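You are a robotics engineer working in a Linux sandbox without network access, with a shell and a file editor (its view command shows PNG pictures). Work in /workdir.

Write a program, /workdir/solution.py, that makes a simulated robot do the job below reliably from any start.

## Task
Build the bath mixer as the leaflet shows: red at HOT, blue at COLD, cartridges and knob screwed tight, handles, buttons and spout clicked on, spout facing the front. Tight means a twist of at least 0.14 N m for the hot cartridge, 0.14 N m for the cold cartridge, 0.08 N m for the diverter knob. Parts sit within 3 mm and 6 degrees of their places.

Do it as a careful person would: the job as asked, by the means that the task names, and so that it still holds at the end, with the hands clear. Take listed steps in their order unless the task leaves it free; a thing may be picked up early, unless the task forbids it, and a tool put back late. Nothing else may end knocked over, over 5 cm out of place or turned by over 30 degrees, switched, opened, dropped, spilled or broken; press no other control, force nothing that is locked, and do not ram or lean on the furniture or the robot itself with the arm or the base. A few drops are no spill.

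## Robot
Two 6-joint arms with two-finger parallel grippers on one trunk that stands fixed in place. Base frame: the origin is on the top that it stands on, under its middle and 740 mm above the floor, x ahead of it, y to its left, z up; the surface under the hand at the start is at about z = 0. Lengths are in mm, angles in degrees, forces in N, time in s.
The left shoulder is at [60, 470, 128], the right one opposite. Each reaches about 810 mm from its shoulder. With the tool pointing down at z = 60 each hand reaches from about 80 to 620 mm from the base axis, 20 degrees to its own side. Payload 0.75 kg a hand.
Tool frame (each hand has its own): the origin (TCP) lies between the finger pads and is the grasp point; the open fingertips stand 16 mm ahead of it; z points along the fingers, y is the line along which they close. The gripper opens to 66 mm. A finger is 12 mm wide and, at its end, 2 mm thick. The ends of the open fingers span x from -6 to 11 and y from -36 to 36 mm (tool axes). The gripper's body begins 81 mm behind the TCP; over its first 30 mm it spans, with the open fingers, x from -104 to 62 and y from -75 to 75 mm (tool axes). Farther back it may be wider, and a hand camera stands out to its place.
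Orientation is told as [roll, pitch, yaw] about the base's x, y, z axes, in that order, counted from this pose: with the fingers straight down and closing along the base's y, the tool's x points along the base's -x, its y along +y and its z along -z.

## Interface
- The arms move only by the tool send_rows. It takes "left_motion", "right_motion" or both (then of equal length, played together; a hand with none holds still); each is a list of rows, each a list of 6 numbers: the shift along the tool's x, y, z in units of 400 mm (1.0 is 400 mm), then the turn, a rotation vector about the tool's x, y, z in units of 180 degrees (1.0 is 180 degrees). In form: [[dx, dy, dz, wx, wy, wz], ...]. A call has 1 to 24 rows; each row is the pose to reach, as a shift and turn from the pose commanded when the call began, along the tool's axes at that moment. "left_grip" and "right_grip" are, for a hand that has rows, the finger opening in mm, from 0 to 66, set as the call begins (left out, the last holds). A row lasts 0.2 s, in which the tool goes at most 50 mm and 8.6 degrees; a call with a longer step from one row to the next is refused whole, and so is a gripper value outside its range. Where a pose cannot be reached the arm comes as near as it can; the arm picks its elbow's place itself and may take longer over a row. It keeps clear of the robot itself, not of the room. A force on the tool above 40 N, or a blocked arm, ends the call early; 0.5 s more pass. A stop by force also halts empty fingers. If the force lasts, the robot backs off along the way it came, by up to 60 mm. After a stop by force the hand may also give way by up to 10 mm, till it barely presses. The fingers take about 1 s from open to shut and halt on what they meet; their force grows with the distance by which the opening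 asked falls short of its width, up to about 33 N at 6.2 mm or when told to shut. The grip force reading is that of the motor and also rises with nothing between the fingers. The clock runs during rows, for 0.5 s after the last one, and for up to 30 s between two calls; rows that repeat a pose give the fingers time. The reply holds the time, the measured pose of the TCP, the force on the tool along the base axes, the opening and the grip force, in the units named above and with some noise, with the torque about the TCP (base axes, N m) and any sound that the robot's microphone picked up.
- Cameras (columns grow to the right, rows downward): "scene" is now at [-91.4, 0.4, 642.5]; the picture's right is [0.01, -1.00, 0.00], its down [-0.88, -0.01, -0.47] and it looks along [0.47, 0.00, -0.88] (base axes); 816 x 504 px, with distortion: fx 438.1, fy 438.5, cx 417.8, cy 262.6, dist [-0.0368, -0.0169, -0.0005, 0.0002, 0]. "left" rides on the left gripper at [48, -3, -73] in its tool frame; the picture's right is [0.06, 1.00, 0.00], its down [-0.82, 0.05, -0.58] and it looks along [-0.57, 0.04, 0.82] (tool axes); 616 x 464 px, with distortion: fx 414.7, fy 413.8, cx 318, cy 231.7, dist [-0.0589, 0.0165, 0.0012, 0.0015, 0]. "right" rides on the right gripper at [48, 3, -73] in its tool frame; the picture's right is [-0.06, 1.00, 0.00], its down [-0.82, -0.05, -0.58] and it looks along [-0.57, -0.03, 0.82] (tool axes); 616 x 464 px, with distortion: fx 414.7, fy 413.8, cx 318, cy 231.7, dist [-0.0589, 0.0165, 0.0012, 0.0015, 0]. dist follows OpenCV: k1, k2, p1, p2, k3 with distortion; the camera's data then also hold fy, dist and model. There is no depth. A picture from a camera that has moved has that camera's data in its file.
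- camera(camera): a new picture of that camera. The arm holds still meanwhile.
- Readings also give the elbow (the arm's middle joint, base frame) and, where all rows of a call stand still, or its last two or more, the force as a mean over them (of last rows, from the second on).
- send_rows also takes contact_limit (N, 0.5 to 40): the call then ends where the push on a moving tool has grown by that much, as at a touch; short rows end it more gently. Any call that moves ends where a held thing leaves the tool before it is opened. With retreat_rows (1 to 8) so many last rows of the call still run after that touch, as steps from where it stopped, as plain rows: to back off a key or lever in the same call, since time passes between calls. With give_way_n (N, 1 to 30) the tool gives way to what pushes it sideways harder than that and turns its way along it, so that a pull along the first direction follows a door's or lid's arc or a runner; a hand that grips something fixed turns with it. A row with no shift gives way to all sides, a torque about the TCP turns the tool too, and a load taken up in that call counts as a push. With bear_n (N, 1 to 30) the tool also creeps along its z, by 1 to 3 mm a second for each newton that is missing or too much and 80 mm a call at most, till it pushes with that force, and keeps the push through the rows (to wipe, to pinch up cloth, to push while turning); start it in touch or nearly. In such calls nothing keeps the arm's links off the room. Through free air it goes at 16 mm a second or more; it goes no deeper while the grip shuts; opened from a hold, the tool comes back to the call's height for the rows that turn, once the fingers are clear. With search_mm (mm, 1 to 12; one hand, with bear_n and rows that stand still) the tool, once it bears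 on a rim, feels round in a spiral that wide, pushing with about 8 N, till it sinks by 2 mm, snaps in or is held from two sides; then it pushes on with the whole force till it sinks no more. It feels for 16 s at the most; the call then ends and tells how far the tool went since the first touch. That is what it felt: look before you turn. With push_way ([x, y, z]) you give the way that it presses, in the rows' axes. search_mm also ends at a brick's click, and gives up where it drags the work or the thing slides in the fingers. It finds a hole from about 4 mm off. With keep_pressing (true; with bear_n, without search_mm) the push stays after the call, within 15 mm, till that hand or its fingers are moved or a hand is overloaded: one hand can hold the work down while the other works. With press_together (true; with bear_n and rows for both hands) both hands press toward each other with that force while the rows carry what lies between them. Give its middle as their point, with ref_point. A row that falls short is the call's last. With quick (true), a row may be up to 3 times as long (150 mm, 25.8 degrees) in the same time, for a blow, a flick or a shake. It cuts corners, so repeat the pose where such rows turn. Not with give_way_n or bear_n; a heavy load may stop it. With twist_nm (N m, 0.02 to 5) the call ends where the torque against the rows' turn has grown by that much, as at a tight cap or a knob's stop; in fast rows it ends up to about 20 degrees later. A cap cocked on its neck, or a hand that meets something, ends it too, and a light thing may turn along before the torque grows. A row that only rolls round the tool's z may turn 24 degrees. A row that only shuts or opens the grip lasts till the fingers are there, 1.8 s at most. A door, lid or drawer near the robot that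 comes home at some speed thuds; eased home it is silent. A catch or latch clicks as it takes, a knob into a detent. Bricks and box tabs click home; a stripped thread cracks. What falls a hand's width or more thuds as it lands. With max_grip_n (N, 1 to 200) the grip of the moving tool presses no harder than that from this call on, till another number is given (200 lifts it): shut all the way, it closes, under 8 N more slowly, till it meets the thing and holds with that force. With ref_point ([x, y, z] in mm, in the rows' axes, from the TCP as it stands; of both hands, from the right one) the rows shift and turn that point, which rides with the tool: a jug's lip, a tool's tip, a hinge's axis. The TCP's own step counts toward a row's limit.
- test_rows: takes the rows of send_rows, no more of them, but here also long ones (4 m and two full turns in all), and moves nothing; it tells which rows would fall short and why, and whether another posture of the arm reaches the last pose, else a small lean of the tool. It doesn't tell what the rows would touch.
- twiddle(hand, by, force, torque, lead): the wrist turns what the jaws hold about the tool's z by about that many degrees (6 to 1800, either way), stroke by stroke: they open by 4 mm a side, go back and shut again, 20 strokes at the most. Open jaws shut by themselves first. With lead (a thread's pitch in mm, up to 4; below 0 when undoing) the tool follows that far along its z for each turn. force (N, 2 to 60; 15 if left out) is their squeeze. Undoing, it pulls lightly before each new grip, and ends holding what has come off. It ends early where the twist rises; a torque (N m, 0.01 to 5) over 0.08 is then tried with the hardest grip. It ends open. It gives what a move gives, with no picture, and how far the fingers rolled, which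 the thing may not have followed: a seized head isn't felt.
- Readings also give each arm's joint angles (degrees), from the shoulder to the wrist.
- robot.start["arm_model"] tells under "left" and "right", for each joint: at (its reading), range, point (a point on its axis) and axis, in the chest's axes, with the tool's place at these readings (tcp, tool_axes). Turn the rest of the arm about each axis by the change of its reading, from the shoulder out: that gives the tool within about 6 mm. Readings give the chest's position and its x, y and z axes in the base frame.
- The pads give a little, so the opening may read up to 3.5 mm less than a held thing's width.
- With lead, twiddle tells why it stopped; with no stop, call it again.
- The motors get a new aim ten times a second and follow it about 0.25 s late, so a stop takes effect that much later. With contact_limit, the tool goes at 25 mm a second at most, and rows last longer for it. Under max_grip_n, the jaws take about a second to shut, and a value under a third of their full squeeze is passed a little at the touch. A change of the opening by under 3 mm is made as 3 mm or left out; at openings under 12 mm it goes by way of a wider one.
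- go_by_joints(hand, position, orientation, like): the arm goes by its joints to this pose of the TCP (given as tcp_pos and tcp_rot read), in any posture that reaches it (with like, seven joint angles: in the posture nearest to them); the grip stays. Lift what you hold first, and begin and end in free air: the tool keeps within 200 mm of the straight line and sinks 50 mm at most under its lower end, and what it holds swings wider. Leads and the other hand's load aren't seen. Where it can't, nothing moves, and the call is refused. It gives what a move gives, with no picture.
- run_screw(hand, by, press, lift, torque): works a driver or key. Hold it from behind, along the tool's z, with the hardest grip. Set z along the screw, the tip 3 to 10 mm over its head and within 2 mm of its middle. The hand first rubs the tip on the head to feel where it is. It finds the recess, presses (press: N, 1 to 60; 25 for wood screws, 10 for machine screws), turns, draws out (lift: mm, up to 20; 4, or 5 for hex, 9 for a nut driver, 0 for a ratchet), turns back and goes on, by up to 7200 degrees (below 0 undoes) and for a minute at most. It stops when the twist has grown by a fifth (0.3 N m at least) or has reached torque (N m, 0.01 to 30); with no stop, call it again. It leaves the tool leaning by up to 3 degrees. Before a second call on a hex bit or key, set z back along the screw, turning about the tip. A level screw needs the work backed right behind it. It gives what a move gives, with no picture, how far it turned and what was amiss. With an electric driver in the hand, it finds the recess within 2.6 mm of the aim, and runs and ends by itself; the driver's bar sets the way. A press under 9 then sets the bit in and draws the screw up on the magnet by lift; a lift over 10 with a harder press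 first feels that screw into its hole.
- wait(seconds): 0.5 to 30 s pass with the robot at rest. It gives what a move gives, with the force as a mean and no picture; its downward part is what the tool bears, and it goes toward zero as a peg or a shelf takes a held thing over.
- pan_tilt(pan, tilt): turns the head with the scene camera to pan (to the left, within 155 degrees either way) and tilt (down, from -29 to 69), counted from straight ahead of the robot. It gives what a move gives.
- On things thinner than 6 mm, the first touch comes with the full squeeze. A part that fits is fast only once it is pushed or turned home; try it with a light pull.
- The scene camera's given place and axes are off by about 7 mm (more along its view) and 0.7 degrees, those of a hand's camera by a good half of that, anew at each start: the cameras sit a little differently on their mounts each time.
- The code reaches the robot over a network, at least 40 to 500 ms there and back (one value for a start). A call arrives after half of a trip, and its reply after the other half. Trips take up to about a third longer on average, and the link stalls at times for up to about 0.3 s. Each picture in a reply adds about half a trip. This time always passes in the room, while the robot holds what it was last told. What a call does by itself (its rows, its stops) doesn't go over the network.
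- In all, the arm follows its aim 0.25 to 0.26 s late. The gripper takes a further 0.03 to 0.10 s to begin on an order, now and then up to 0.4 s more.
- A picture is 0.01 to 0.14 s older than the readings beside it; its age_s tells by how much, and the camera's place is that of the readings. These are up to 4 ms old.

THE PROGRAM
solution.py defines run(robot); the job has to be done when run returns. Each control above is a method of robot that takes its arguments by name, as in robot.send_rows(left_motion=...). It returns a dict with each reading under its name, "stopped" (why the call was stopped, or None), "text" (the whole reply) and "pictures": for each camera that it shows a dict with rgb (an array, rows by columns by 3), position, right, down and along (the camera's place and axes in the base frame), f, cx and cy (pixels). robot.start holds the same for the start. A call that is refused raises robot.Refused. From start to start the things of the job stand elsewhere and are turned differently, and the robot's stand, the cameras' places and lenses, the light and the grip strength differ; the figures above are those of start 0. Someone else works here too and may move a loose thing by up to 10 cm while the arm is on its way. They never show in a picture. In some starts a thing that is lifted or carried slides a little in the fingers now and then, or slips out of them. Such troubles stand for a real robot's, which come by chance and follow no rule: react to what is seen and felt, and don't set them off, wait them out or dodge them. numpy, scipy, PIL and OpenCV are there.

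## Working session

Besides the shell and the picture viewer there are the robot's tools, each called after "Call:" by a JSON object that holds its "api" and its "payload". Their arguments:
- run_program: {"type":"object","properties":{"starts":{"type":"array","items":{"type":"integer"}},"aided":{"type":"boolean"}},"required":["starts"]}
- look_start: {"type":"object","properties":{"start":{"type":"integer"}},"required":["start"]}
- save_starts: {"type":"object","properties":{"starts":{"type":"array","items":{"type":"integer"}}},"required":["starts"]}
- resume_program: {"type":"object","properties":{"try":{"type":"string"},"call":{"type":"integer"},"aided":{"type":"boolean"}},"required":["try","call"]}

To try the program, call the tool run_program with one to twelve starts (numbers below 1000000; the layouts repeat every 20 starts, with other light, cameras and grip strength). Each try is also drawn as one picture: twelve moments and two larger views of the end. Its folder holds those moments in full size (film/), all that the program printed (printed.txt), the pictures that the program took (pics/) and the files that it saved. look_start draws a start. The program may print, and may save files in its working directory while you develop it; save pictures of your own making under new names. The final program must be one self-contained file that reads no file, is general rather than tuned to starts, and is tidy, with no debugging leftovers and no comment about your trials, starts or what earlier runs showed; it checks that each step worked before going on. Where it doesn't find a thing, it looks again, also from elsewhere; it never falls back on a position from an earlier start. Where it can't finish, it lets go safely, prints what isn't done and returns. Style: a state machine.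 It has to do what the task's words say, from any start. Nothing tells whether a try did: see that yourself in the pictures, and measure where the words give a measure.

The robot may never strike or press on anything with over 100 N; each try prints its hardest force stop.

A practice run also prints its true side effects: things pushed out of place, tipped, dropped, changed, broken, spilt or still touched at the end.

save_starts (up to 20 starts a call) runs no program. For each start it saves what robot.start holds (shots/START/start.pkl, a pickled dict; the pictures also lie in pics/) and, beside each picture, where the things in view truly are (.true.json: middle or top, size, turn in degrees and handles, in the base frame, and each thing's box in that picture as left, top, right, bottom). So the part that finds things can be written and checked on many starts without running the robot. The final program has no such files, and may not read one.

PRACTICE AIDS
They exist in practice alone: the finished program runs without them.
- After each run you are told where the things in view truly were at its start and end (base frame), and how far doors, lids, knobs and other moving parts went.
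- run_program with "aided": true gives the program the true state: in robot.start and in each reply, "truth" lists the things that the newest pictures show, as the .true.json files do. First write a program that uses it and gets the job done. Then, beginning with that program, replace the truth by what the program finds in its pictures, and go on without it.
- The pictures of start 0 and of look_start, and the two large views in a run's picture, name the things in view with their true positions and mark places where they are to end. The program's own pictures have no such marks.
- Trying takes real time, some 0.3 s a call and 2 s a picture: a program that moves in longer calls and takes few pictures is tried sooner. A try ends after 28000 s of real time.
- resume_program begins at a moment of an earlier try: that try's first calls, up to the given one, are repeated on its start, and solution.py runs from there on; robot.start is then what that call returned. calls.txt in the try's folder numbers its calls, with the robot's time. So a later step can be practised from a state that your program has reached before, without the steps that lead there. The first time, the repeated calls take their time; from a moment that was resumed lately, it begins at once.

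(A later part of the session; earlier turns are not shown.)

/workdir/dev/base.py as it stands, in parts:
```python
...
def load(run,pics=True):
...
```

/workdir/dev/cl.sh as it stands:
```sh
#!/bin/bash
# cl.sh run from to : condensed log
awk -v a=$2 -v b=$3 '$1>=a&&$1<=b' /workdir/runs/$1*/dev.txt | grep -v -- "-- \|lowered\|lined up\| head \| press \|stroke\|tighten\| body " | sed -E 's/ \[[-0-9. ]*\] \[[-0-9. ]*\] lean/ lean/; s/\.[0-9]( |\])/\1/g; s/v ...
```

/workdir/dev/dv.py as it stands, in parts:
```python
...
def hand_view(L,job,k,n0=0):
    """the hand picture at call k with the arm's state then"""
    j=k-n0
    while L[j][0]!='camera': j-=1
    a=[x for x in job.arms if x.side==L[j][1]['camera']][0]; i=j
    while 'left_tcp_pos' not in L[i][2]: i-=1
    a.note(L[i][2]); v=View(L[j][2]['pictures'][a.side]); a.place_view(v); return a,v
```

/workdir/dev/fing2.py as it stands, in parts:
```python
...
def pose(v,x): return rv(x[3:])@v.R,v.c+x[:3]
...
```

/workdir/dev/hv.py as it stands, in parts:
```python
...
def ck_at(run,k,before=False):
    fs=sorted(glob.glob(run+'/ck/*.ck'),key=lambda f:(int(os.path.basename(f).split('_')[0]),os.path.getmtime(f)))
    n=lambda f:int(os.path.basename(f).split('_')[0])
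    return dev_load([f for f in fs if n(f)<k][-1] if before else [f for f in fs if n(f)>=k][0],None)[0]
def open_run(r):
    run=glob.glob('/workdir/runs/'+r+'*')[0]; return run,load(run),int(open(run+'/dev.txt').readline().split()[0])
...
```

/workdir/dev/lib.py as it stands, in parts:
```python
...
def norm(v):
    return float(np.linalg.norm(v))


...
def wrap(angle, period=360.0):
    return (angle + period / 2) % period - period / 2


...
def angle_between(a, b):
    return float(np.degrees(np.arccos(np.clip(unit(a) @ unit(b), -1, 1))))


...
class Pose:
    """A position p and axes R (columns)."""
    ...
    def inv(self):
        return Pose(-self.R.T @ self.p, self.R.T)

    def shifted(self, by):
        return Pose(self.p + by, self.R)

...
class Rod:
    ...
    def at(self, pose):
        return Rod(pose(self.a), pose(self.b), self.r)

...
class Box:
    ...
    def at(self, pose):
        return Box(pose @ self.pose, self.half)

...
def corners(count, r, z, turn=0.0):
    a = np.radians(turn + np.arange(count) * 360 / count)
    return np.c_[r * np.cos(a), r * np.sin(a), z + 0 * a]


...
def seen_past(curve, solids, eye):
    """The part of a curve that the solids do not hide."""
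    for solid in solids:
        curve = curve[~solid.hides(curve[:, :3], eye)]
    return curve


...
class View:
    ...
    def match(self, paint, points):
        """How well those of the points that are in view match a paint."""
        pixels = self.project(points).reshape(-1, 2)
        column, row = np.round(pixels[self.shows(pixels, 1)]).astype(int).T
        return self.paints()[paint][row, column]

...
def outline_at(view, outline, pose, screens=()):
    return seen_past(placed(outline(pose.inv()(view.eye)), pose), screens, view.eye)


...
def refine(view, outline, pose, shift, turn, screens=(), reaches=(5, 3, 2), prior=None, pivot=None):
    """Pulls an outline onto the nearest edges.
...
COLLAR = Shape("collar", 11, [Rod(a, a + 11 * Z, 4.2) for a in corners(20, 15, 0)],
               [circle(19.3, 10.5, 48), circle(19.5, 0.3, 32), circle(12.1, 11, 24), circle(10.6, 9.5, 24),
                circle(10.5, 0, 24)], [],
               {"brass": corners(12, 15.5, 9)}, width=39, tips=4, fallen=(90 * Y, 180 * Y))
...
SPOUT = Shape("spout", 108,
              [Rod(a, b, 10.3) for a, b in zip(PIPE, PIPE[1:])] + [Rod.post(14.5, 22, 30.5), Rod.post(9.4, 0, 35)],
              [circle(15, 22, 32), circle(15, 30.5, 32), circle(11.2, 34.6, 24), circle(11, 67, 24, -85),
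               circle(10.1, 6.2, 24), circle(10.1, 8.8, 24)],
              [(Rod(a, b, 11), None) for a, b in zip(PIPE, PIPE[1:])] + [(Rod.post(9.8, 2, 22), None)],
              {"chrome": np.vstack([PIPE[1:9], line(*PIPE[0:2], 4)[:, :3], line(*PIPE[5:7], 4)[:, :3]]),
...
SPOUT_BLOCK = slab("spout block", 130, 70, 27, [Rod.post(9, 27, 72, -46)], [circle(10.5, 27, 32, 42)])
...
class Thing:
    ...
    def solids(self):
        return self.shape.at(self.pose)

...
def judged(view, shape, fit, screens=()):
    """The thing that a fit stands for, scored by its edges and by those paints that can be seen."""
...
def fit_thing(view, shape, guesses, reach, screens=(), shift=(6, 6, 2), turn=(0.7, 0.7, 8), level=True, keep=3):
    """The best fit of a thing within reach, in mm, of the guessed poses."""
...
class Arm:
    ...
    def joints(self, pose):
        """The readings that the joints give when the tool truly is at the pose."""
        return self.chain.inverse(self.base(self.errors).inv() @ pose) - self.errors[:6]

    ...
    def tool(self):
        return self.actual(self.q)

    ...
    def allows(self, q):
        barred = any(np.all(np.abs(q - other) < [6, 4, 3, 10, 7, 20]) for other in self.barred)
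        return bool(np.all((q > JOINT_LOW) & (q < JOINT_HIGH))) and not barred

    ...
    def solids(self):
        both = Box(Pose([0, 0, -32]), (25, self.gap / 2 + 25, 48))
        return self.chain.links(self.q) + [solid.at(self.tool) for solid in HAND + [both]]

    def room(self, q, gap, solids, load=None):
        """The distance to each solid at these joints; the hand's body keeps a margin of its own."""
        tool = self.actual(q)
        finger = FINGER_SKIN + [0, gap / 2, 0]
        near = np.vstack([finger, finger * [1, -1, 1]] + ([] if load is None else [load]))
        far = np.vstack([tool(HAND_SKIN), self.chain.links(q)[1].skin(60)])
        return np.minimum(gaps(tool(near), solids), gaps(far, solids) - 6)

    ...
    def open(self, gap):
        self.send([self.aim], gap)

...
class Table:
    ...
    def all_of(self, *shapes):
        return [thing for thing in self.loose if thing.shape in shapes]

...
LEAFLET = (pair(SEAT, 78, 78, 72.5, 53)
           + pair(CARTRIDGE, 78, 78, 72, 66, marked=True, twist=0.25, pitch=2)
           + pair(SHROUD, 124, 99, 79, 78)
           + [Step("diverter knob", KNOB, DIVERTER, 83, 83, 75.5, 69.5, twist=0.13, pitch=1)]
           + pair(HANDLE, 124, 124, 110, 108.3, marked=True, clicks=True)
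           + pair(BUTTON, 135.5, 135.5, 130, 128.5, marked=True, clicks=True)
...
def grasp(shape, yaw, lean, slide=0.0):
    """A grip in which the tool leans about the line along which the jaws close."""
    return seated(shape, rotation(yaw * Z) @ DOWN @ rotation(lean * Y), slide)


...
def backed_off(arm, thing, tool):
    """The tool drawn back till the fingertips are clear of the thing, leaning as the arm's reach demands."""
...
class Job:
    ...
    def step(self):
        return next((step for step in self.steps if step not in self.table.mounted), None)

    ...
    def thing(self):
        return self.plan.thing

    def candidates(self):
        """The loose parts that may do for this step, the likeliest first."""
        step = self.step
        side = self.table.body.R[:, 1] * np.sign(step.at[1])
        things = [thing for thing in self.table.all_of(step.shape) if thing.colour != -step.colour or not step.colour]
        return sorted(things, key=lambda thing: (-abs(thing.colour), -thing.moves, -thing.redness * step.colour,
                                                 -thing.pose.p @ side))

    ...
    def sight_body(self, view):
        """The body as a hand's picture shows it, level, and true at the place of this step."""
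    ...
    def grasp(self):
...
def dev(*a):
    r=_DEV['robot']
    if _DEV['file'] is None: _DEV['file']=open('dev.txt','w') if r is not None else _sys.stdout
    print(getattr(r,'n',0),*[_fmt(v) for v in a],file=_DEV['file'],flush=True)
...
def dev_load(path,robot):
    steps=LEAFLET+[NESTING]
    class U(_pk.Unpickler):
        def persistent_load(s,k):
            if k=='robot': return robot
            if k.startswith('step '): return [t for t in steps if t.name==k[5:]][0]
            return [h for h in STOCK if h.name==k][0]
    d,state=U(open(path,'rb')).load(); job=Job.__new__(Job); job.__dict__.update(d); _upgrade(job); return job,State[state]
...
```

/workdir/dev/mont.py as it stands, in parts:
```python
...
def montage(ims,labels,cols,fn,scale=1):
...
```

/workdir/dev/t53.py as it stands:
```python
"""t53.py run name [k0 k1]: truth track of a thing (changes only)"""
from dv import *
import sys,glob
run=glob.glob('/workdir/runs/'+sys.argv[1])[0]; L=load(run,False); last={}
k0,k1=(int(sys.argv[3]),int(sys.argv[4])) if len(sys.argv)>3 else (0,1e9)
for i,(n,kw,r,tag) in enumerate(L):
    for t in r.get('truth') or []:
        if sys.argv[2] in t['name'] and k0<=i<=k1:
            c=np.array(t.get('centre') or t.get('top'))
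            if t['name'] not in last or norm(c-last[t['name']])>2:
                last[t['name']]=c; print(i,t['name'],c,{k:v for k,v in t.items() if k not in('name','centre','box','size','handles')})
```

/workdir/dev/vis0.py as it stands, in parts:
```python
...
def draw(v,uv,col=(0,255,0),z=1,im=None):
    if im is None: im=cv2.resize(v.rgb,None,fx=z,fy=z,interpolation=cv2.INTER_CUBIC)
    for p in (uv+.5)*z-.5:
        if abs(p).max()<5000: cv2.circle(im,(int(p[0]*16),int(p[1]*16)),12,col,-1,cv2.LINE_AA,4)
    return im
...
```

```bash
cd /workdir/dev; export OMP_NUM_THREADS=1; cat ../runs/040_start71/printed.txt | tail -8;  grep -i "spout" ../runs/032_start51/dev.txt | grep -v -- "--" | cut -c1-120 | head; cat > t55.py <<'EOF'
"""t55.py run call: why is the normal spout grip infeasible"""
from hv import *
for r in sys.argv[1:]:
    run=glob.glob('/workdir/runs/'+r)[0]
    ks=[int(l.split()[0]) for l in open(run+'/dev.txt') if '-- CHOOSE spout' in l]
    if not ks: continue
    job=dev_load(run+'/ck/%d_CHOOSE.ck'%ks[0],None)[0]
    if not job.candidates(): continue
    th=job.candidates()[0]; a=job.arms[1]
    if th.fallen: continue
    sol=job.table.solids(th)
    print(r,th.pose.p,'%.0f'%th.pose.yaw,'leaflet',job.table.leaflet[0].pose.p if job.table.leaflet else None,end=' ')
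    for lean in (-16,-8,0,8,16):
        g=grasp(SPOUT,180,lean); tool=th.pose@g; ps=[tool,backed_off(a,th,tool),tool.shifted(28*Z)]
        q=[a.joints(p) for p in ps]; room=np.min([a.room(x,42,sol+th.solids) for x in q[:2]],0)
        print('| %d: %s elb %.0f room %.0f(%d/%d)'%(lean,''.join('yn'[not a.allows(x)] for x in q),min(x[2] for x in q),room.min(),room.argmin(),len(sol)),end=' ')
    print()
EOF
python3 t55.py 045_start11 044_start75 044_start76 044_start77 044_start79 035_start74 035_start69; python3 - <<'EOF'
import json
for i in range(20):
    T=json.load(open(f'/workdir/shots/{i}/pics/000_scene.true.json'))['things']
    print(i,[(t['name'][:11],t.get('centre'),t.get('yaw')) for t in T if 'spout block' in t['name'] or 'leaflet' in t['name']])
EOF
```

```text
hot handle: mounted
cold handle: mounted
hot button: mounted
cold button: mounted
collar: mounted
spout: the block is not where it was
spout: mounted
The mixer is built.
744 plan right spout 9.2 [526.0 -426.7 3.8] [357.8 -145.8 68.5] [6.0 27.0 84.0 -2.0 70.0 -170.0] [48.0 18.0 86.0 -1.0 77
749 plan right spout 9.2 [523.4 -423.5 6.5] [357.8 -145.8 68.5] [6.0 25.0 87.0 -1.0 68.0 -170.0] [48.0 18.0 86.0 -1.0 77
782 PRINT spout: mounted
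045_start11 [ 539.47 -433.21    4.12] 1 leaflet [ 699.76 -285.89  127.14] | -16: nnn elb 46 room 10(69/70) | -8: nnn elb 62 room 10(69/70) | 0: nnn elb 76 room 10(69/70) | 8: nnn elb 88 room 10(69/70) | 16: nnn elb 99 room 7(77/70) 
044_start75 [ 515.3  -312.33    4.53] -17 leaflet [682.01   9.31 129.67] | -16: yyy elb 47 room 11(81/70) | -8: yyy elb 61 room 11(74/70) | 0: yyy elb 72 room 11(73/70) | 8: yyy elb 82 room 11(70/70) | 16: yyy elb 91 room 7(77/70) 
044_start76 [ 489.27 -328.73    4.08] 11 leaflet [ 690.94 -176.7   128.08] | -16: nnn elb 53 room 11(81/70) | -8: nnn elb 67 room 11(74/70) | 0: nnn elb 79 room 11(73/70) | 8: yyy elb 91 room 11(70/70) | 16: yyy elb 101 room 7(77/70) 
044_start77 [ 534.78 -332.39    3.33] -2 leaflet [591.41  74.63 129.08] | -16: yyy elb 38 room 11(81/70) | -8: yyy elb 56 room 11(74/70) | 0: yyy elb 71 room 11(73/70) | 8: yyy elb 83 room 11(70/70) | 16: yyy elb 94 room 7(77/70) 
044_start79 [ 489.14 -357.56    4.12] -11 leaflet [707.08  26.94 127.77] | -16: yyy elb 67 room 11(81/70) | -8: yyy elb 78 room 11(74/70) | 0: yyy elb 87 room 11(73/70) | 8: yyy elb 97 room 11(70/70) | 16: yyy elb 105 room 7(77/70) 
035_start74 [ 531.76 -278.58    3.59] 10 leaflet [594.18  25.52 132.5 ] | -16: nnn elb 11 room -0(9/70) | -8: nnn elb 43 room 6(9/70) | 0: nyn elb 68 room 11(73/70) | 8: yyy elb 75 room 11(70/70) | 16: yyy elb 88 room 7(77/70) 
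035_start69 [ 492.66 -338.06    4.2 ] 3 leaflet [660.91  -8.49 132.5 ] | -16: yyy elb 62 room 11(81/70) | -8: yyy elb 74 room 11(74/70) | 0: yyy elb 85 room 11(73/70) | 8: yyy elb 95 room 11(70/70) | 16: yyy elb 105 room 7(77/70) 
0 [('spout block', [327.0, -336.0, 36.0], -108.0)]
1 [('spout block', [428.0, -320.0, 36.0], -90.0)]
2 [('spout block', [354.0, -317.0, 36.0], -118.0)]
3 [('spout block', [333.0, -280.0, 36.0], -79.0), ('mixer leafl', [545.0, -91.0, 133.0], -84.0)]
4 [('spout block', [433.0, -334.0, 36.0], -77.0)]
5 [('spout block', [403.0, -172.0, 36.0], -69.0)]
6 [('mixer leafl', [554.0, 23.0, 133.0], -89.0)]
7 [('spout block', [458.0, -376.0, 36.0], -122.0)]
8 [('spout block', [379.0, -256.0, 36.0], -72.0)]
9 [('mixer leafl', [682.0, -8.0, 133.0], -87.0)]
10 [('spout block', [420.0, -312.0, 36.0], -119.0)]
11 [('spout block', [482.0, -428.0, 36.0], -90.0)]
12 [('spout block', [414.0, -339.0, 36.0], -126.0)]
13 [('mixer leafl', [560.0, -154.0, 133.0], -86.0), ('spout block', [354.0, -319.0, 36.0], -98.0)]
14 [('spout block', [488.0, -286.0, 36.0], -80.0)]
15 [('spout block', [471.0, -298.0, 36.0], -108.0)]
16 [('spout block', [456.0, -329.0, 36.0], -79.0)]
17 [('mixer leafl', [604.0, 62.0, 133.0], -94.0)]
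18 [('spout block', [388.0, -286.0, 36.0], -123.0)]
19 [('spout block', [439.0, -344.0, 36.0], -101.0)]
```

```bash
cd /workdir/dev; export OMP_NUM_THREADS=1; python3 - <<'EOF'
from hv import *
st=pickle.load(open('/workdir/shots/0/start.pkl','rb')); print(st['arm_model']['right']['range'])
for run in sorted(glob.glob('/workdir/runs/0[34]*')):
    fs=sorted(glob.glob(run+'/ck/*_INSERT.ck'),key=lambda f:int(os.path.basename(f).split('_')[0]))
    if not fs: continue
    try: job=dev_load(fs[-1],None)[0]
    except Exception as e: continue
    if job.step and job.step.name=='spout':
        g=job.plan.grip; h=job.held.inv()
        chk=[l for l in open(run+'/dev.txt') if ' check ' in l][-1].strip()
        print(run[-11:],'grip yaw %.1f held %.1f lean %.0f'%(wrap(g.yaw,180),wrap(h.yaw,180),angle_between(g.R[:,2],-Z)),'misses',job.misses,chk)
EOF
```

```text
[[-175.0, 175.0], [-104.0, 70.0], [0.0, 0.0], [2.0, 178.0], [-175.0, 175.0], [-105.0, 126.0], [-175.0, 175.0]]
032_start41 grip yaw 0.0 held -0.4 lean 0 misses 0 978 check [-0.2 -0.0 -0.3] 0.45 0.80 0.40 0.00 True
032_start48 grip yaw 0.0 held -0.0 lean 0 misses 0 718 check [0.1 -0.2 -1.1] 0.48 0.80 0.39 0.00 True
032_start50 grip yaw 0.0 held -0.1 lean 0 misses 0 846 check [0.2 -0.2 -0.6] 0.53 0.79 0.37 0.00 True
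032_start51 grip yaw -9.0 held -8.7 lean 0 misses 0 782 check [-0.0 -0.2 -0.4] -0.43 0.74 0.34 0.00 True
032_start52 grip yaw 0.0 held 0.2 lean 0 misses 0 786 check [-0.3 0.0 -0.5] 0.08 0.78 0.37 0.00 True
032_start53 grip yaw 0.0 held -0.4 lean 0 misses 0 824 check [0.2 -0.2 -0.8] 1.09 0.76 0.38 0.00 True
032_start55 grip yaw 0.0 held -0.1 lean 0 misses 0 763 check [0.3 -0.2 -1.3] -0.48 0.79 0.36 0.00 True
032_start57 grip yaw 0.0 held -0.0 lean 0 misses 0 756 check [-0.1 0.0 -0.6] 0.27 0.82 0.41 0.00 True
032_start58 grip yaw 0.0 held -0.6 lean 2 misses 0 784 check [0.4 -0.4 -1.1] 0.75 0.78 0.36 0.00 True
032_start59 grip yaw 0.0 held 0.3 lean 0 misses 0 750 check [0.1 -0.2 -1.1] 0.46 0.81 0.37 0.00 True
035_start60 grip yaw 0.0 held -0.3 lean 0 misses 0 745 check [0.5 -0.1 -0.7] -0.57 0.79 0.37 0.00 True
035_start61 grip yaw 0.0 held -0.1 lean 0 misses 0 839 check [0.2 -0.3 -1.4] 0.23 0.83 0.41 0.00 True
035_start62 grip yaw 0.2 held 0.2 lean 1 misses 0 898 check [0.1 -0.2 -1.2] 0.31 0.84 0.40 0.00 True
035_start63 grip yaw 0.0 held -0.0 lean 2 misses 0 802 check [0.3 -0.2 -0.8] 0.76 0.80 0.40 0.00 True
035_start66 grip yaw 0.0 held 0.3 lean 0 misses 0 758 check [-0.1 -0.2 -1.5] 0.37 0.81 0.41 0.00 True
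035_start68 grip yaw -9.0 held -9.0 lean 0 misses 0 776 check [0.0 -0.3 0.2] 0.11 0.68 0.31 0.00 True
035_start69 grip yaw 0.0 held -0.4 lean 0 misses 0 820 check [-0.1 -0.2 -0.2] 0.60 0.74 0.34 0.00 True
035_start70 grip yaw 0.0 held -0.1 lean 0 misses 0 775 check [0.1 -0.3 -1.3] 0.48 0.78 0.38 0.00 True
035_start74 grip yaw -9.0 held -9.4 lean 0 misses 0 797 check [0.1 -0.2 -0.0] 0.09 0.81 0.40 0.00 True
/037_start6 grip yaw 0.0 held 0.4 lean 0 misses 0 2140 check [0.3 -0.3 -1.0] 0.13 0.78 0.39 0.00 True
044_start75 grip yaw 0.0 held 0.1 lean 0 misses 0 735 check [0.3 -0.1 -1.5] 0.78 0.75 0.34 0.00 True
044_start76 grip yaw -9.0 held -9.2 lean 0 misses 0 1272 check [-0.0 -0.1 -0.6] -0.00 0.76 0.35 0.00 True
044_start77 grip yaw -9.0 held -8.9 lean 0 misses 0 764 check [0.1 -0.4 -1.5] 0.49 0.84 0.42 0.00 True
044_start78 grip yaw 0.0 held -0.0 lean 0 misses 0 808 check [0.1 0.0 -0.5] -1.15 0.50 0.23 0.00 True
044_start79 grip yaw 0.0 held 0.2 lean 0 misses 1 1037 check [-0.0 -0.2 -1.5] 0.48 0.83 0.37 0.00 True
044_start80 grip yaw 0.0 held 0.2 lean 0 misses 0 759 check [-0.2 0.0 -0.2] 0.55 0.76 0.37 0.00 True
044_start81 grip yaw 0.0 held -0.2 lean 0 misses 0 866 check [-0.2 0.1 -0.7] -0.33 0.85 0.43 0.00 True
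044_start82 grip yaw 0.0 held 0.2 lean 0 misses 0 883 check [0.3 -0.2 -1.4] 0.62 0.83 0.39 0.00 True
044_start83 grip yaw 0.0 held -0.1 lean 2 misses 0 712 check [-0.0 -0.0 -0.1] 0.75 0.83 0.41 0.00 True
044_start84 grip yaw -9.0 held -9.0 lean 0 misses 0 801 check [-0.1 -0.1 0.0] 0.25 0.82 0.39 0.00 True
044_start85 grip yaw 0.0 held -0.1 lean 14 misses 0 809 check [0.1 0.1 0.1] 0.42 0.77 0.38 0.00 True
044_start87 grip yaw 0.0 held 0.2 lean 0 misses 0 922 check [0.1 -0.1 -1.2] -0.52 0.78 0.37 0.00 True
045_start14 grip yaw -9.0 held -8.9 lean 0 misses 1 1703 check [0.0 -0.1 -1.1] 0.05 0.83 0.42 0.00 True
/045_start3 grip yaw 0.0 held -0.1 lean 2 misses 1 2100 check [-0.1 0.0 -0.1] 0.52 0.79 0.39 0.00 True
/045_start6 grip yaw 0.0 held 0.2 lean 0 misses 3 1853 check [-0.0 -0.3 -0.4] 0.34 0.79 0.40 0.00 True
/045_start8 grip yaw -9.0 held -8.8 lean 0 misses 0 1681 check [-0.3 0.2 0.1] 0.78 0.70 0.32 0.00 True
```

```bash
cd /workdir/dev; export OMP_NUM_THREADS=1; cat > t56.py <<'EOF'
from hv import *
run,L,n0=open_run('045_start11'); ims=[]
for k in (1522,1524,1527,1530):
    job=ck_at(run,1522,True); a,v=hand_view(L,job,k,n0); b=job.table.all_of(SPOUT_BLOCK)[0]
    for dx in (-12,-8,-4,0,4):
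        f=refine(v,b.shape.outline,b.pose.shifted(dx*X+3*Y),(6,6,3),(.7,.7,8),(),(4,3,2)); t=judged(v,b.shape,f)
        print(k,dx,f.pose.p-b.pose.p,'%.2f %.2f %.2f %d'%(f.support,t.support,t.score,f.count))
    v.rgb=((v.rgb/255.)**.9*255).astype(np.uint8)
    ims.append(draw(v,outline_at(v,b.shape.outline,b.pose),z=1.5))
montage(ims,[1,2,3,4],2,'/workdir/pics/a.png',1)
EOF
python3 t56.py
```

```text
1522 -12 [-12.24   2.97   0.91] 0.16 0.16 0.16 79
1522 -8 [-8.66  3.4  -0.32] 0.13 0.13 0.13 83
1522 -4 [-3.44  1.44  5.16] 0.20 0.20 0.20 90
1522 0 [-1.    2.29  1.69] 0.17 0.17 0.17 93
1522 4 [3.34 3.19 1.59] 0.22 0.22 0.22 103
1524 -12 [-11.58   1.52   0.08] 0.10 0.06 0.00 42
1524 -8 [-8.14  3.95  0.79] 0.12 0.09 0.00 49
1524 -4 [-4.41  2.71  0.3 ] 0.08 0.06 0.06 50
1524 0 [-0.63  3.14 -0.34] 0.35 0.26 0.26 49
1524 4 [ 4.43  1.91 -1.77] 0.18 0.14 0.14 51
1527 -12 [-12.67   2.48   0.45] 0.26 0.25 0.25 61
1527 -8 [-8.82  2.63 -0.17] 0.26 0.25 0.25 62
1527 -4 [-4.6   3.19  0.46] 0.27 0.27 0.27 63
1527 0 [-0.3   3.5   0.25] 0.36 0.33 0.33 64
1527 4 [ 4.46  3.5  -0.16] 0.14 0.14 0.14 73
1530 -12 [-11.98   3.55   1.15] 0.13 0.13 0.11 120
1530 -8 [-8.04  3.25 -1.63] 0.11 0.11 0.11 98
1530 -4 [-3.76  3.64 -0.32] 0.14 0.14 0.13 98
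1530 0 [-0.39  3.29 -0.28] 0.32 0.32 0.31 98
1530 4 [ 4.21  3.38 -1.53] 0.17 0.17 0.16 99
```

View /workdir/pics/a.png

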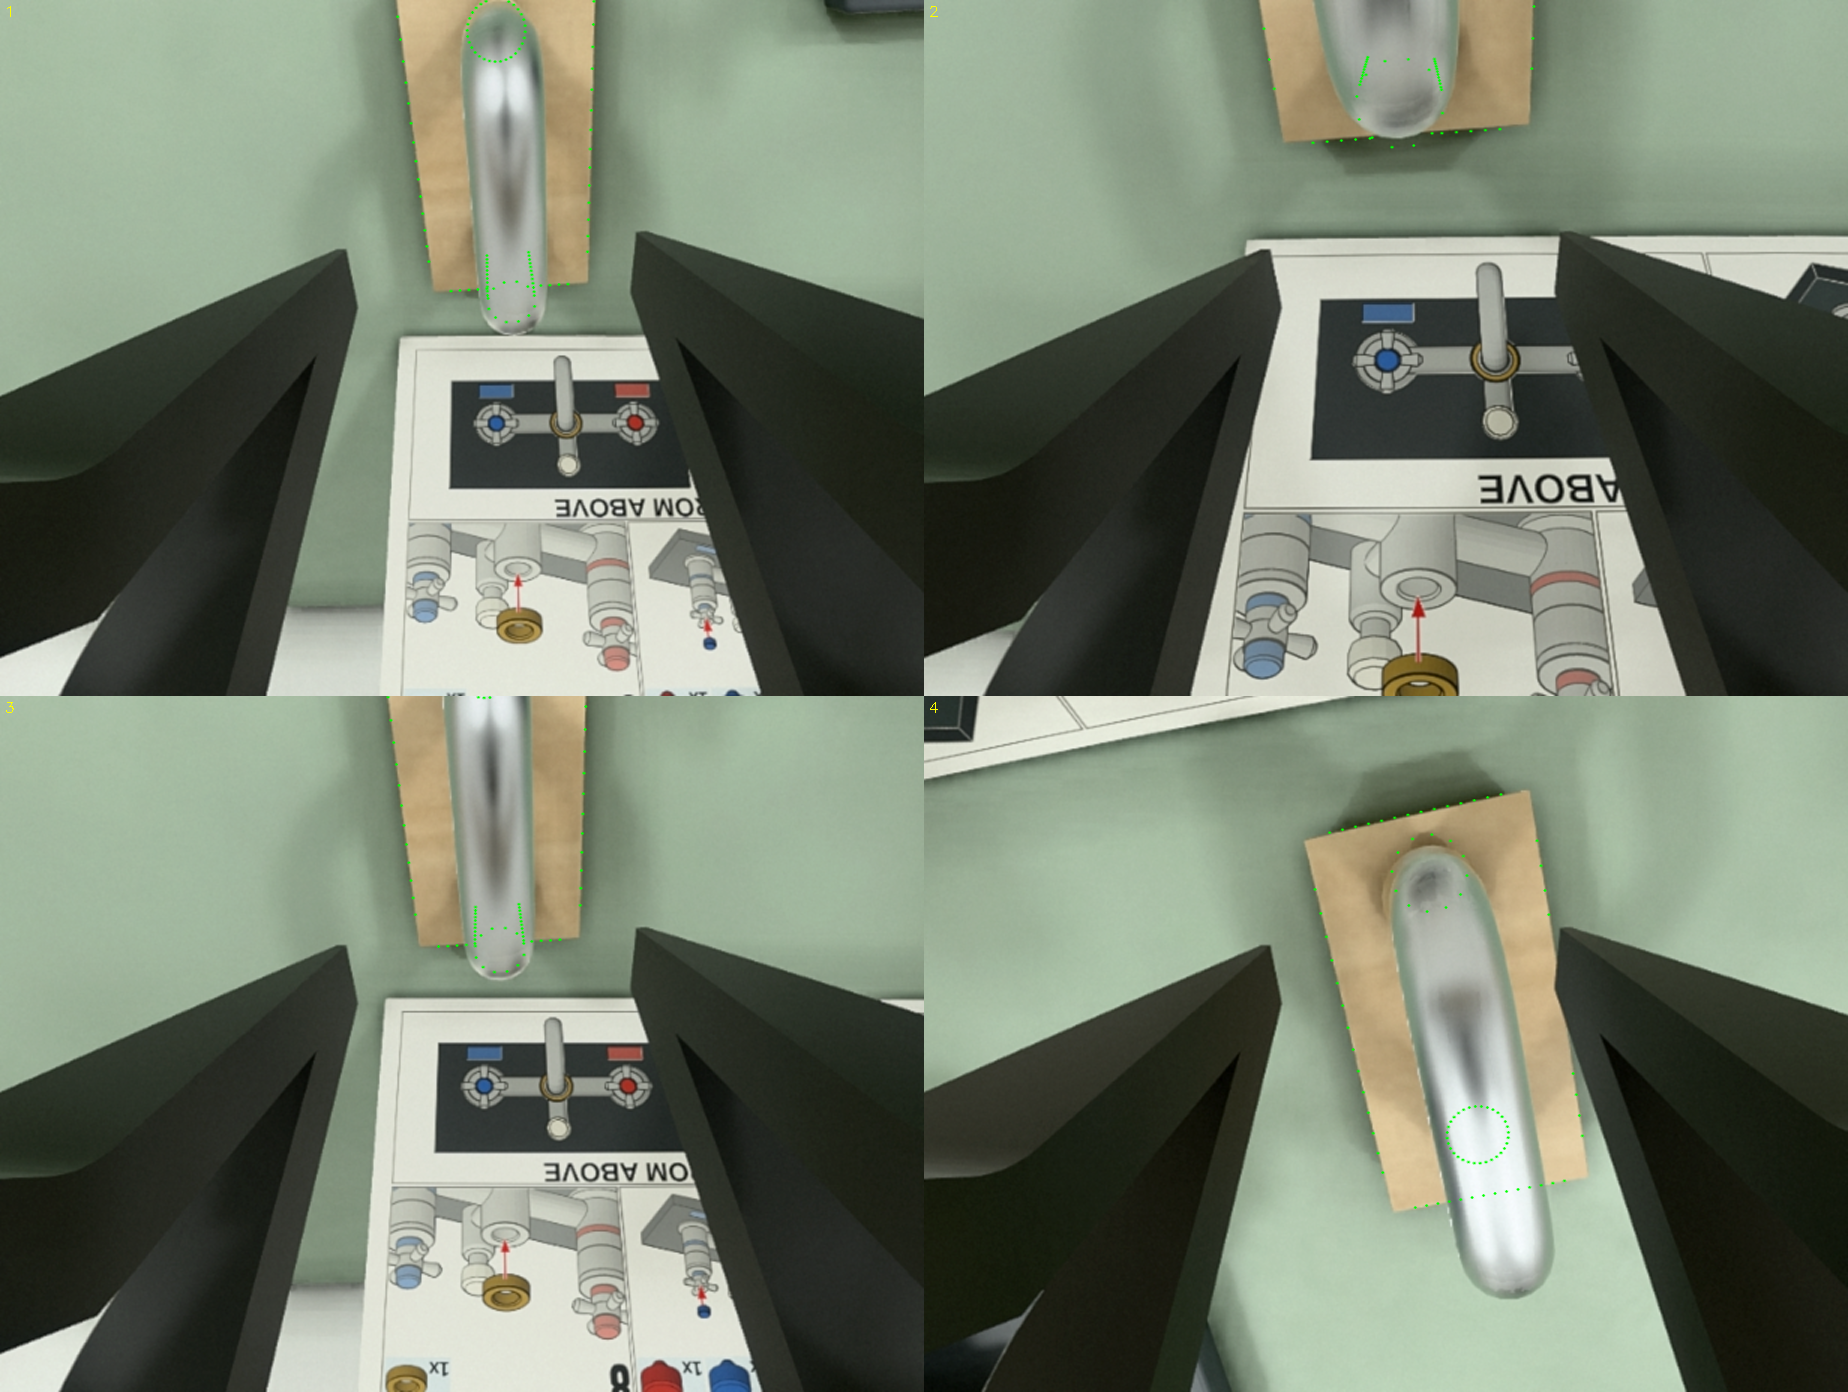

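```bash
cd /workdir/dev; export OMP_NUM_THREADS=1; cat > t57.py <<'EOF'
from hv import *
ims=[];lab=[]
for run in sorted(glob.glob('/workdir/runs/03[5-9]*')+glob.glob('/workdir/runs/04[2-5]*')):
    if not glob.glob(run+'/log*.pkl') or not os.path.exists(run+'/dev.txt'): continue
    lines=open(run+'/dev.txt').read().splitlines(); idx=[i for i,l in enumerate(lines) if '-- NEST' in l]
    if not idx: continue
    i=idx[0]; k=int(lines[i+1].split()[0]); L=load(run); n0=int(lines[0].split()[0])
    print(run[-11:],len(idx),*[l[:90] for l in lines[i+1:i+3]],sep=' | ')
    job=ck_at(run,k,True); a,v=hand_view(L,job,k,n0); im=None
    for t in job.table.all_of(SPOUT_BLOCK): im=draw(v,outline_at(v,t.shape.outline,t.pose),im=im)
    ims.append(cv2.resize(draw(v,outline_at(v,SPOUT.outline,a.tool@job.held),(255,0,255),im=im),None,fx=.75,fy=.75,interpolation=cv2.INTER_AREA)); lab.append(run[-11:])
montage(ims,lab,4,'/workdir/pics/a.png',1)
EOF
python3 t57.py
```

```text
044_start81 | 1 | 813 held [-0.5 -0.3 0.2] [0.0 0.0 0.3] 0.37 0.32 0.07 0.00 21.1 | 813 seen [-1.7 6.8 4.7] -6.0 0.47 0.47 0.00
044_start85 | 1 | 752 held [0.1 0.1 -0.2] [-0.1 0.0 -0.3] 0.50 0.43 0.11 0.00 21.1 | 752 seen [-1.8 -0.4 0.3] 5.1 0.57 0.48 0.00
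044_start87 | 1 | 867 held [-0.1 -0.1 0.2] [0.0 -0.1 0.0] 0.45 0.47 0.10 0.00 21.1 | 867 seen [-0.5 5.1 -0.3] 2.30 0.50 0.50 0.00
/045_start0 | 12 | 1601 held [-1.7 -0.9 -0.6] [0.1 -0.2 -0.4] 0.20 0.16 0.07 0.00 21.1 | 1601 seen [14.0 -6.5 -0.2] -0.24 0.17 0.17 0.00
045_start11 | 13 | 1597 held [-0.5 -0.1 0.4] [0.1 -0.1 0.2] 0.38 0.34 0.09 0.00 21.2 | 1597 seen [-4.5 -1.0 -0.5] 0.81 0.19 0.13 0.00
/045_start6 | 1 | 1762 held [0.4 -0.0 0.4] [0.2 -0.1 0.2] 0.33 0.06 0.03 0.00 21.1 | 1762 seen [-4.1 -3.7 1.4] 3.9 0.54 0.54 0.00
/045_start8 | 1 | 1627 held [0.1 0.0 0.2] [-0.0 0.4 0.2] 0.47 0.51 0.26 0.00 21.2 | 1627 seen [-2.4 0.5 -1.0] 0.28 0.49 0.29 0.00
```

View /workdir/pics/a.png

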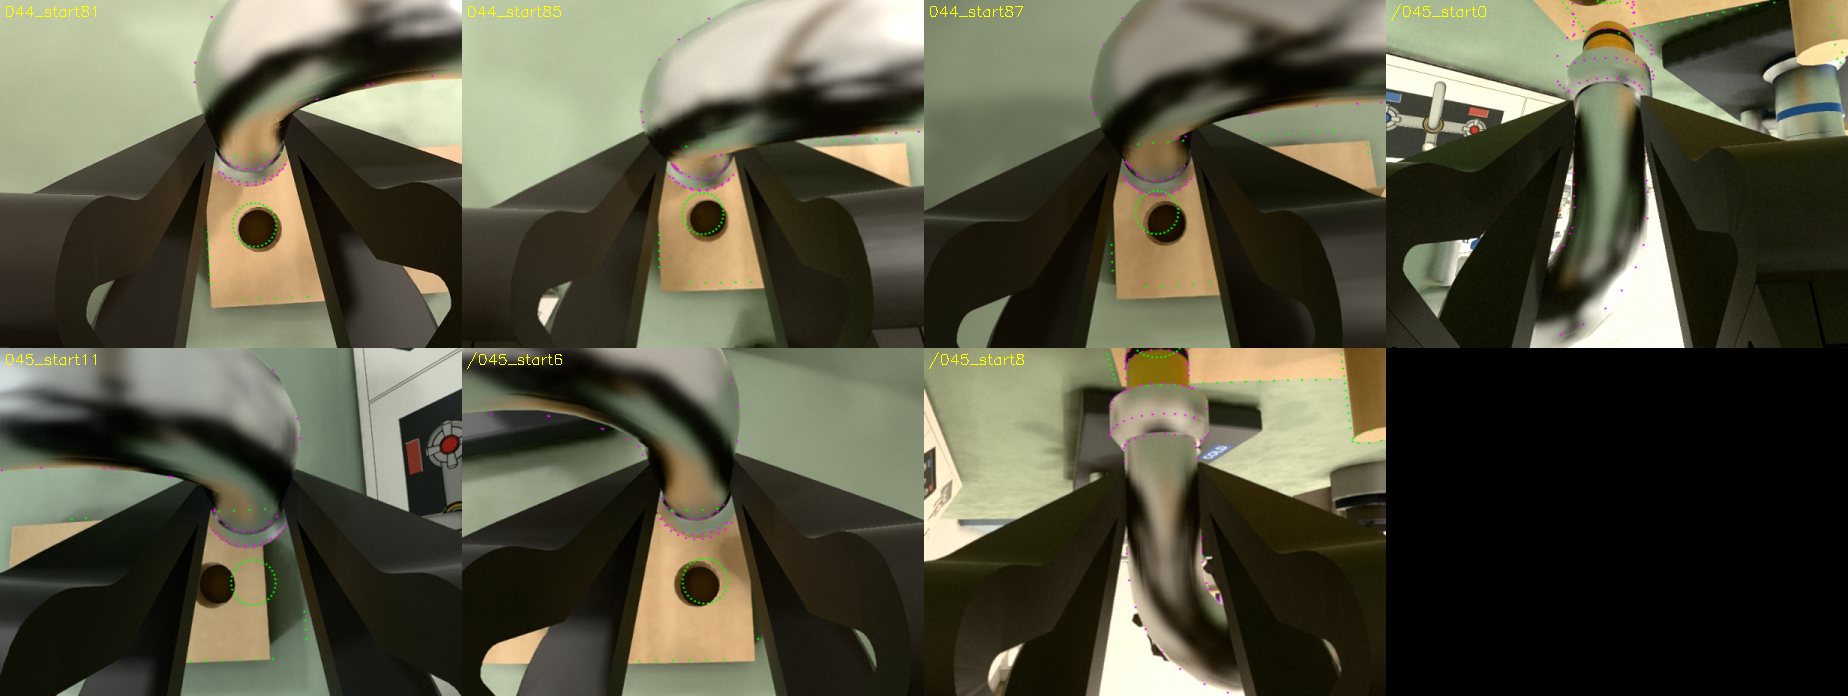

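```bash
cd /workdir/dev; export OMP_NUM_THREADS=1; cat > t58.py <<'EOF'
from hv import *
ims=[];lab=[]
for run in sorted(glob.glob('/workdir/runs/04[4-5]*')):
    lines=open(run+'/dev.txt').read().splitlines(); idx=[i for i,l in enumerate(lines) if '-- INSERT spout' in l]
    if not idx: continue
    L=load(run); n0=int(lines[0].split()[0]); ks=[int(l.split()[0]) for l in lines[idx[0]:] if ' body ' in l]; o=[]
    for k in ks:
        job=ck_at(run,k,True); a,v=hand_view(L,job,k,n0); col=[s for s in LEAFLET if s.shape is COLLAR][0]
        if col not in job.table.mounted: continue
        v.screens=SPOUT.at(a.tool@job.held) if job.held is not None else job.thing.solids
        body=job.sight_body(v); home=body@Pose([*col.at,col.home])
        s=fit_thing(v,COLLAR,[home],6,v.screens,(4,4,1),keep=5)
        pts=seen_past(home(corners(24,15.5,11)),v.screens,v.eye); m=v.match('brass',pts)
        o.append('%.1f/%.2f/%.2f/b%.2f(%d)'%(norm((s.pose.p-home.p)[:2]),s.fit.support,s.score,m.mean() if len(m) else -1,len(m)))
        if run[-11:] in('044_start75','/045_start6') and (k in ks[:2]+ks[-3:]): ims.append(cv2.resize(draw(v,outline_at(v,COLLAR.outline,home,v.screens)),None,fx=.75,fy=.75,interpolation=cv2.INTER_AREA)); lab.append(k)
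    print(run[-11:],*o)
montage(ims,lab,4,'/workdir/pics/a.png',1)
EOF
python3 t58.py
```

```text
044_start75 0.2/0.85/0.82/b1.00(13) 0.5/0.88/0.45/b1.00(11) 0.7/0.86/0.52/b0.88(14)
044_start76 0.4/0.65/0.57/b0.86(14) 0.5/0.77/0.41/b0.91(12) 0.7/0.86/0.58/b0.82(14)
044_start77 1.0/0.76/0.76/b1.00(14) 0.9/0.86/0.53/b0.94(12) 1.0/0.90/0.67/b0.80(14)
044_start78 1.1/0.78/0.78/b1.00(13) 0.6/0.88/0.44/b0.88(12) 0.8/0.86/0.44/b0.83(12)
044_start79 1.0/0.86/0.81/b1.00(12) 1.0/0.88/0.88/b1.00(13) 0.9/0.83/0.79/b1.00(12) 1.0/0.86/0.86/b1.00(14) 3.3/0.42/0.23/b-1.00(0) 1.7/0.80/0.43/b0.87(14)
044_start80 1.5/0.84/0.84/b1.00(13) 3.5/0.54/0.44/b0.89(12) 0.6/0.80/0.50/b0.90(14)
044_start81 1.5/0.84/0.84/b1.00(13) 1.9/0.95/0.56/b1.00(12) 0.2/0.81/0.51/b0.81(14)
044_start82 1.2/0.65/0.43/b0.90(13) 1.0/0.79/0.60/b0.88(13) 0.9/0.86/0.56/b0.81(14)
044_start83 1.0/0.85/0.73/b1.00(12) 0.5/0.88/0.51/b0.92(12) 0.4/0.76/0.47/b0.80(14)
044_start84 1.7/0.90/0.79/b1.00(13) 0.1/0.90/0.53/b0.98(11) 0.5/0.78/0.49/b0.85(14)
044_start85 2.1/0.62/0.31/b0.75(7) 1.1/0.88/0.31/b0.89(9) 1.0/0.65/0.27/b0.47(11)
044_start87 1.6/0.75/0.75/b1.00(14) 0.6/0.84/0.47/b0.94(11) 0.5/0.84/0.57/b0.86(14)
045_start14 0.2/0.78/0.73/b0.96(13) 1.6/0.83/0.76/b1.00(13) 1.6/0.81/0.81/b1.00(15) 2.4/0.43/0.26/b1.00(2) 0.1/0.81/0.60/b0.80(14)
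/045_start3 1.9/0.86/0.84/b1.00(13) 1.0/0.85/0.57/b1.00(11) 0.9/0.91/0.73/b1.00(11) 1.2/0.88/0.51/b1.00(10) 0.8/0.86/0.53/b0.92(13)
/045_start6 2.1/0.23/0.11/b0.47(12) 2.3/0.37/0.11/b0.28(12) 2.1/0.32/0.09/b0.21(13) 2.5/0.34/0.10/b0.21(13) 2.9/0.36/0.16/b0.36(11) 2.8/0.29/0.12/b0.33(12) 2.2/0.37/0.11/b0.16(14) 2.0/0.53/0.00/b0.00(14) 3.7/0.39/0.00/b0.13(12) 1.9/0.82/0.00/b0.00(14)
/045_start8 1.7/0.75/0.62/b1.00(10) 1.8/0.79/0.79/b1.00(14) 1.0/0.88/0.51/b1.00(12) 1.1/0.80/0.49/b0.97(14)
```

View /workdir/pics/a.png

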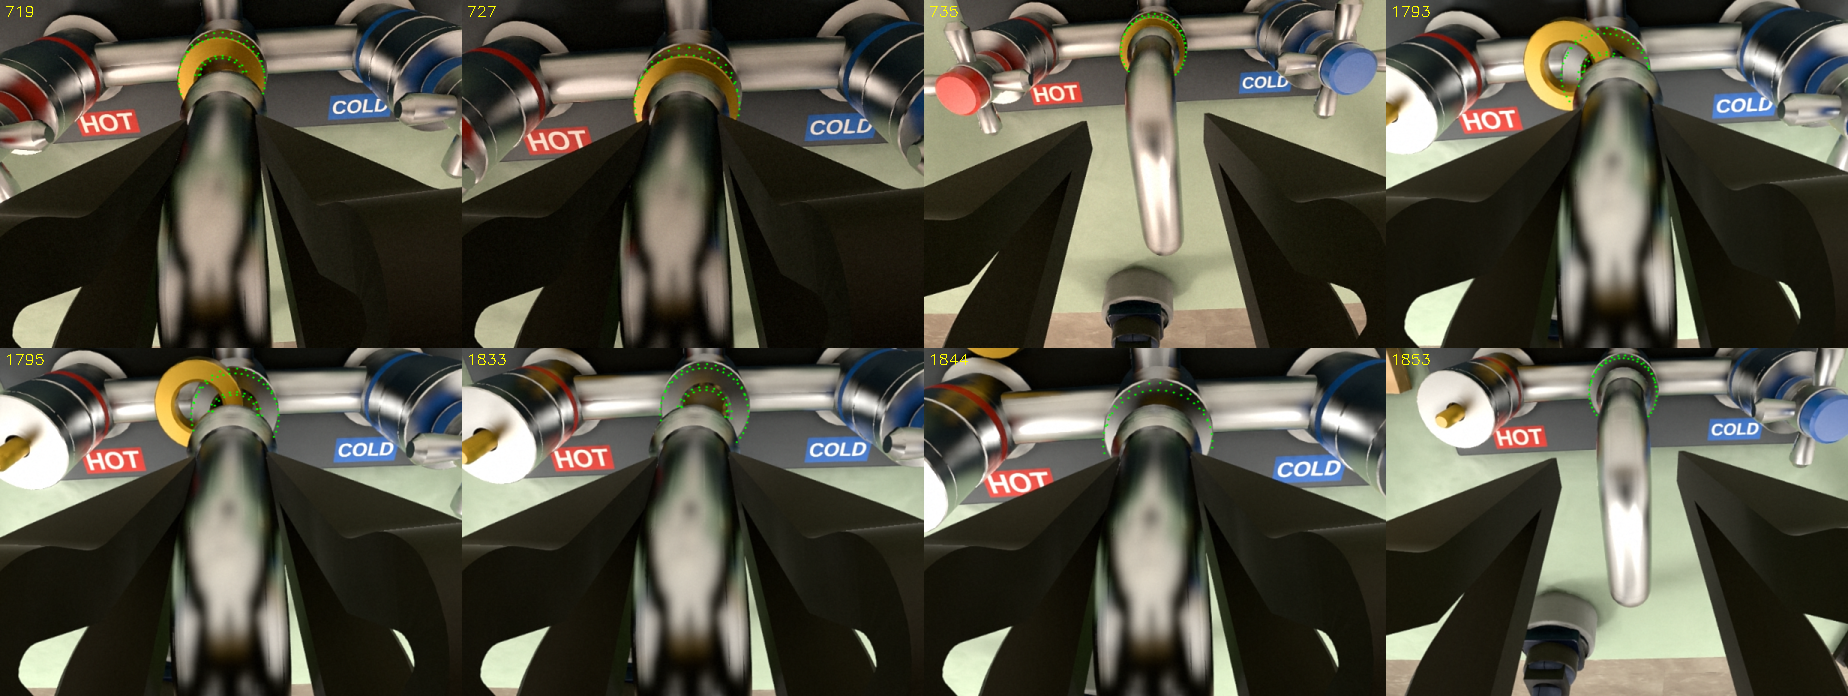

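```bash
cd /workdir/dev; export OMP_NUM_THREADS=1; k=$(grep "CHOOSE cold shroud" ../runs/045_start14/dev.txt | head -1 | cut -d' ' -f1); ./cl.sh 045_start14 $k $((k+75)) 130 | grep -v " table " | head -44; python3 t53.py 045_start14 shroud $k 9999 | awk '{c=$4 $5 $6 $7; if(!(c in s))print; s[c]=1}' | tail -4;  k=$(grep "CHOOSE hot button" ../runs/045_start14/dev.txt | head -1 | cut -d' ' -f1); ./cl.sh 045_start14 $k $((k+60)) 150 | head -30; python3 t53.py 045_start14 "hot index" | tail -2
```

```text
479 check [-0 -0 1] -0.22 0.53 0.53 0.00 False
479 PRINT hot shroud: mounted
499 plan left None 2.09 [287 102 1] [230 20 0] lean 0.00 tilt 0.02 0.00
502 seen [3 -0 1] 0.14 0.42 0.34 0.00
502 lies 0.21 0.76 3:0.81 91:0.55 177:0.91
503 plan left None 4 [291 101 29] [239 69 20] lean 140 tilt 176 90.0
507 seen [1 -3 2] 3 0.20 0.13 0.00
507 PRINT cold shroud: is not under the hand
508 plan left None 4 [291 101 29] [239 69 20] lean 140 tilt 176 90.0
512 seen [7 -6 0] 3 0.27 0.16 0.00
512 lies 176 0.43 1:0.52 90:0.35 179:0.43
512 PRINT cold shroud: is not as it was seen
532 plan left None 2.14 [287 102 1] [230 20 0] lean 0.00 tilt 0.06 0.00
535 seen [0 0 2] 0.03 0.42 0.36 0.00
535 lies 0.59 0.79 3:0.89 89:0.50 176:0.89
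535 plan left None 2.47 [289 102 2] [230 20 0] lean 0.00 tilt 0.00 0.00
539 seen [1 -2 -4] -0.02 0.20 0.09 0.00
539 PRINT cold shroud: is not under the hand
539 plan left None 2.47 [289 102 2] [230 20 0] lean 0.00 tilt 0.00 0.00
542 seen [9 -7 -3] -0.60 0.35 0.23 0.00
542 lies 0.31 0.58 2:0.46 89:0.54 180:0.39
542 PRINT cold shroud: is not as it was seen
548 plan left None 4 [301 106 27] [239 69 20] lean 140 tilt 179 90.0
552 seen [-4 -11 -3] -0.16 0.31 0.22 0.00
552 lies 179 0.53 2:0.47 92:0.46 179:0.55
552 PRINT cold shroud: is not as it was seen
479 valve shroud [285. 104.  24.] {'yaw': -169.0, 'tilt': 40, 'foot_top_z': [-5.0, 54.0]}
479 valve shroud [358.  39.  92.] {'yaw': -90.0, 'tilt': 0, 'foot_top_z': [78.0, 106.0]}
833 valve shroud [357.  39.  92.] {'yaw': -87.0, 'tilt': 0, 'foot_top_z': [78.0, 106.0]}
1108 check [-0 -0 1] 0.76 0.75 0.75 -0.21 True
1108 PRINT cold handle: mounted
1108 plan left hot button 8 [378 220 10] [365 33 130] lean 0.00 tilt 0.06 0.00
1115 seen [0 0 -0] -0.02 0.96 0.96 1.00
1115 lies 0.17 2.06 0:2.03 46:0.95 91:0.88 180:1.53
1115 plan left hot button 10 [379 221 10] [365 33 130] lean 0.00 tilt 0.00 0.00
1117 seen [-0 -0 0] 0.01 0.88 0.88 1.00
1123 at grasp [-0 -0 0]
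1125 grip 19 33.3
1127 held [0 -0 0] [-0 0 0] 0.83 0.86 0.83 1.00 19.2
1128 DROP [379 220 116]
1131 PRINT hot button: slipped out of the hand
1135 table [377 -56 0] blo73(391,249) blo60(497,-294) but85(362,179) col82(199,-82) spo40(538,-288) shr43(291,101,T175) MISSING button
1137 table [377 -56 0] blo73(391,249) blo60(497,-294) but85(362,179) col82(199,-82) spo40(538,-288) shr43(291,101,T175) MISSING button
1139 table [377 -56 0] blo73(391,249) blo60(497,-294) but85(362,179) col82(199,-82) spo40(538,-288) shr43(291,101,T175) MISSING button
1139 plan left hot button 8 [362 179 11] [365 33 130] lean 0.00 tilt 0.05 0.00
1143 seen [-1 0 -0] -0.00 0.84 0.84 -1.00
1143 lies 0.17 1.83 1:1.80 46:1.12 91:0.67 179:1.53
1147 table [377 -56 0] blo73(391,249) blo60(497,-294) but85(361,179) col82(199,-82) spo40(538,-288) shr43(291,101,T175) MISSING button
1149 table [377 -56 0] blo73(391,249) blo60(497,-294) but85(361,179) col82(199,-82) spo40(538,-288) shr43(291,101,T175) MISSING button
1151 table [377 -56 0] blo73(391,249) blo60(497,-294) but85(361,179) col82(199,-82) spo40(538,-288) shr43(291,101,T175) MISSING button
1153 table [377 -56 0] blo73(391,249) blo60(497,-294) but85(361,179) col82(199,-82) spo40(538,-288) shr43(291,101,T175) MISSING button
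1155 table [377 -56 0] blo73(391,249) blo60(497,-294) but85(361,179) col82(199,-82) spo40(538,-288) shr43(291,101,T175) MISSING button
1157 table [377 -56 0] blo73(391,249) blo60(497,-294) but85(361,179) col82(199,-82) spo40(538,-288) shr43(291,101,T175) MISSING button
1159 table [377 -56 0] blo73(391,249) blo60(497,-294) but85(361,179) col82(199,-82) spo40(538,-288) shr43(291,101,T175) MISSING button
1163 table [377 -56 0] blo73(391,249) blo60(497,-294) but85(361,179) col82(199,-82) spo40(538,-288) shr43(291,101,T175) MISSING button
1165 table [377 -56 0] blo73(391,249) blo60(497,-294) but85(361,179) col82(199,-82) spo40(538,-288) shr43(291,101,T175) MISSING button
1167 table [377 -56 0] blo73(391,249) blo60(497,-294) but85(361,179) col82(199,-82) spo40(538,-288) shr43(291,101,T175) but48(465,26,T47) MISSING
1167 PRINT hot button: no hand can take the part
1128 hot index button [371. 226. 125.] {'yaw': -111.0, 'tilt': 0, 'foot_top_z': [116.0, 134.0]}
1129 hot index button [454.  37.  11.] {'yaw': -180.0, 'tilt': 90, 'foot_top_z': [-3.0, 24.0]}
```

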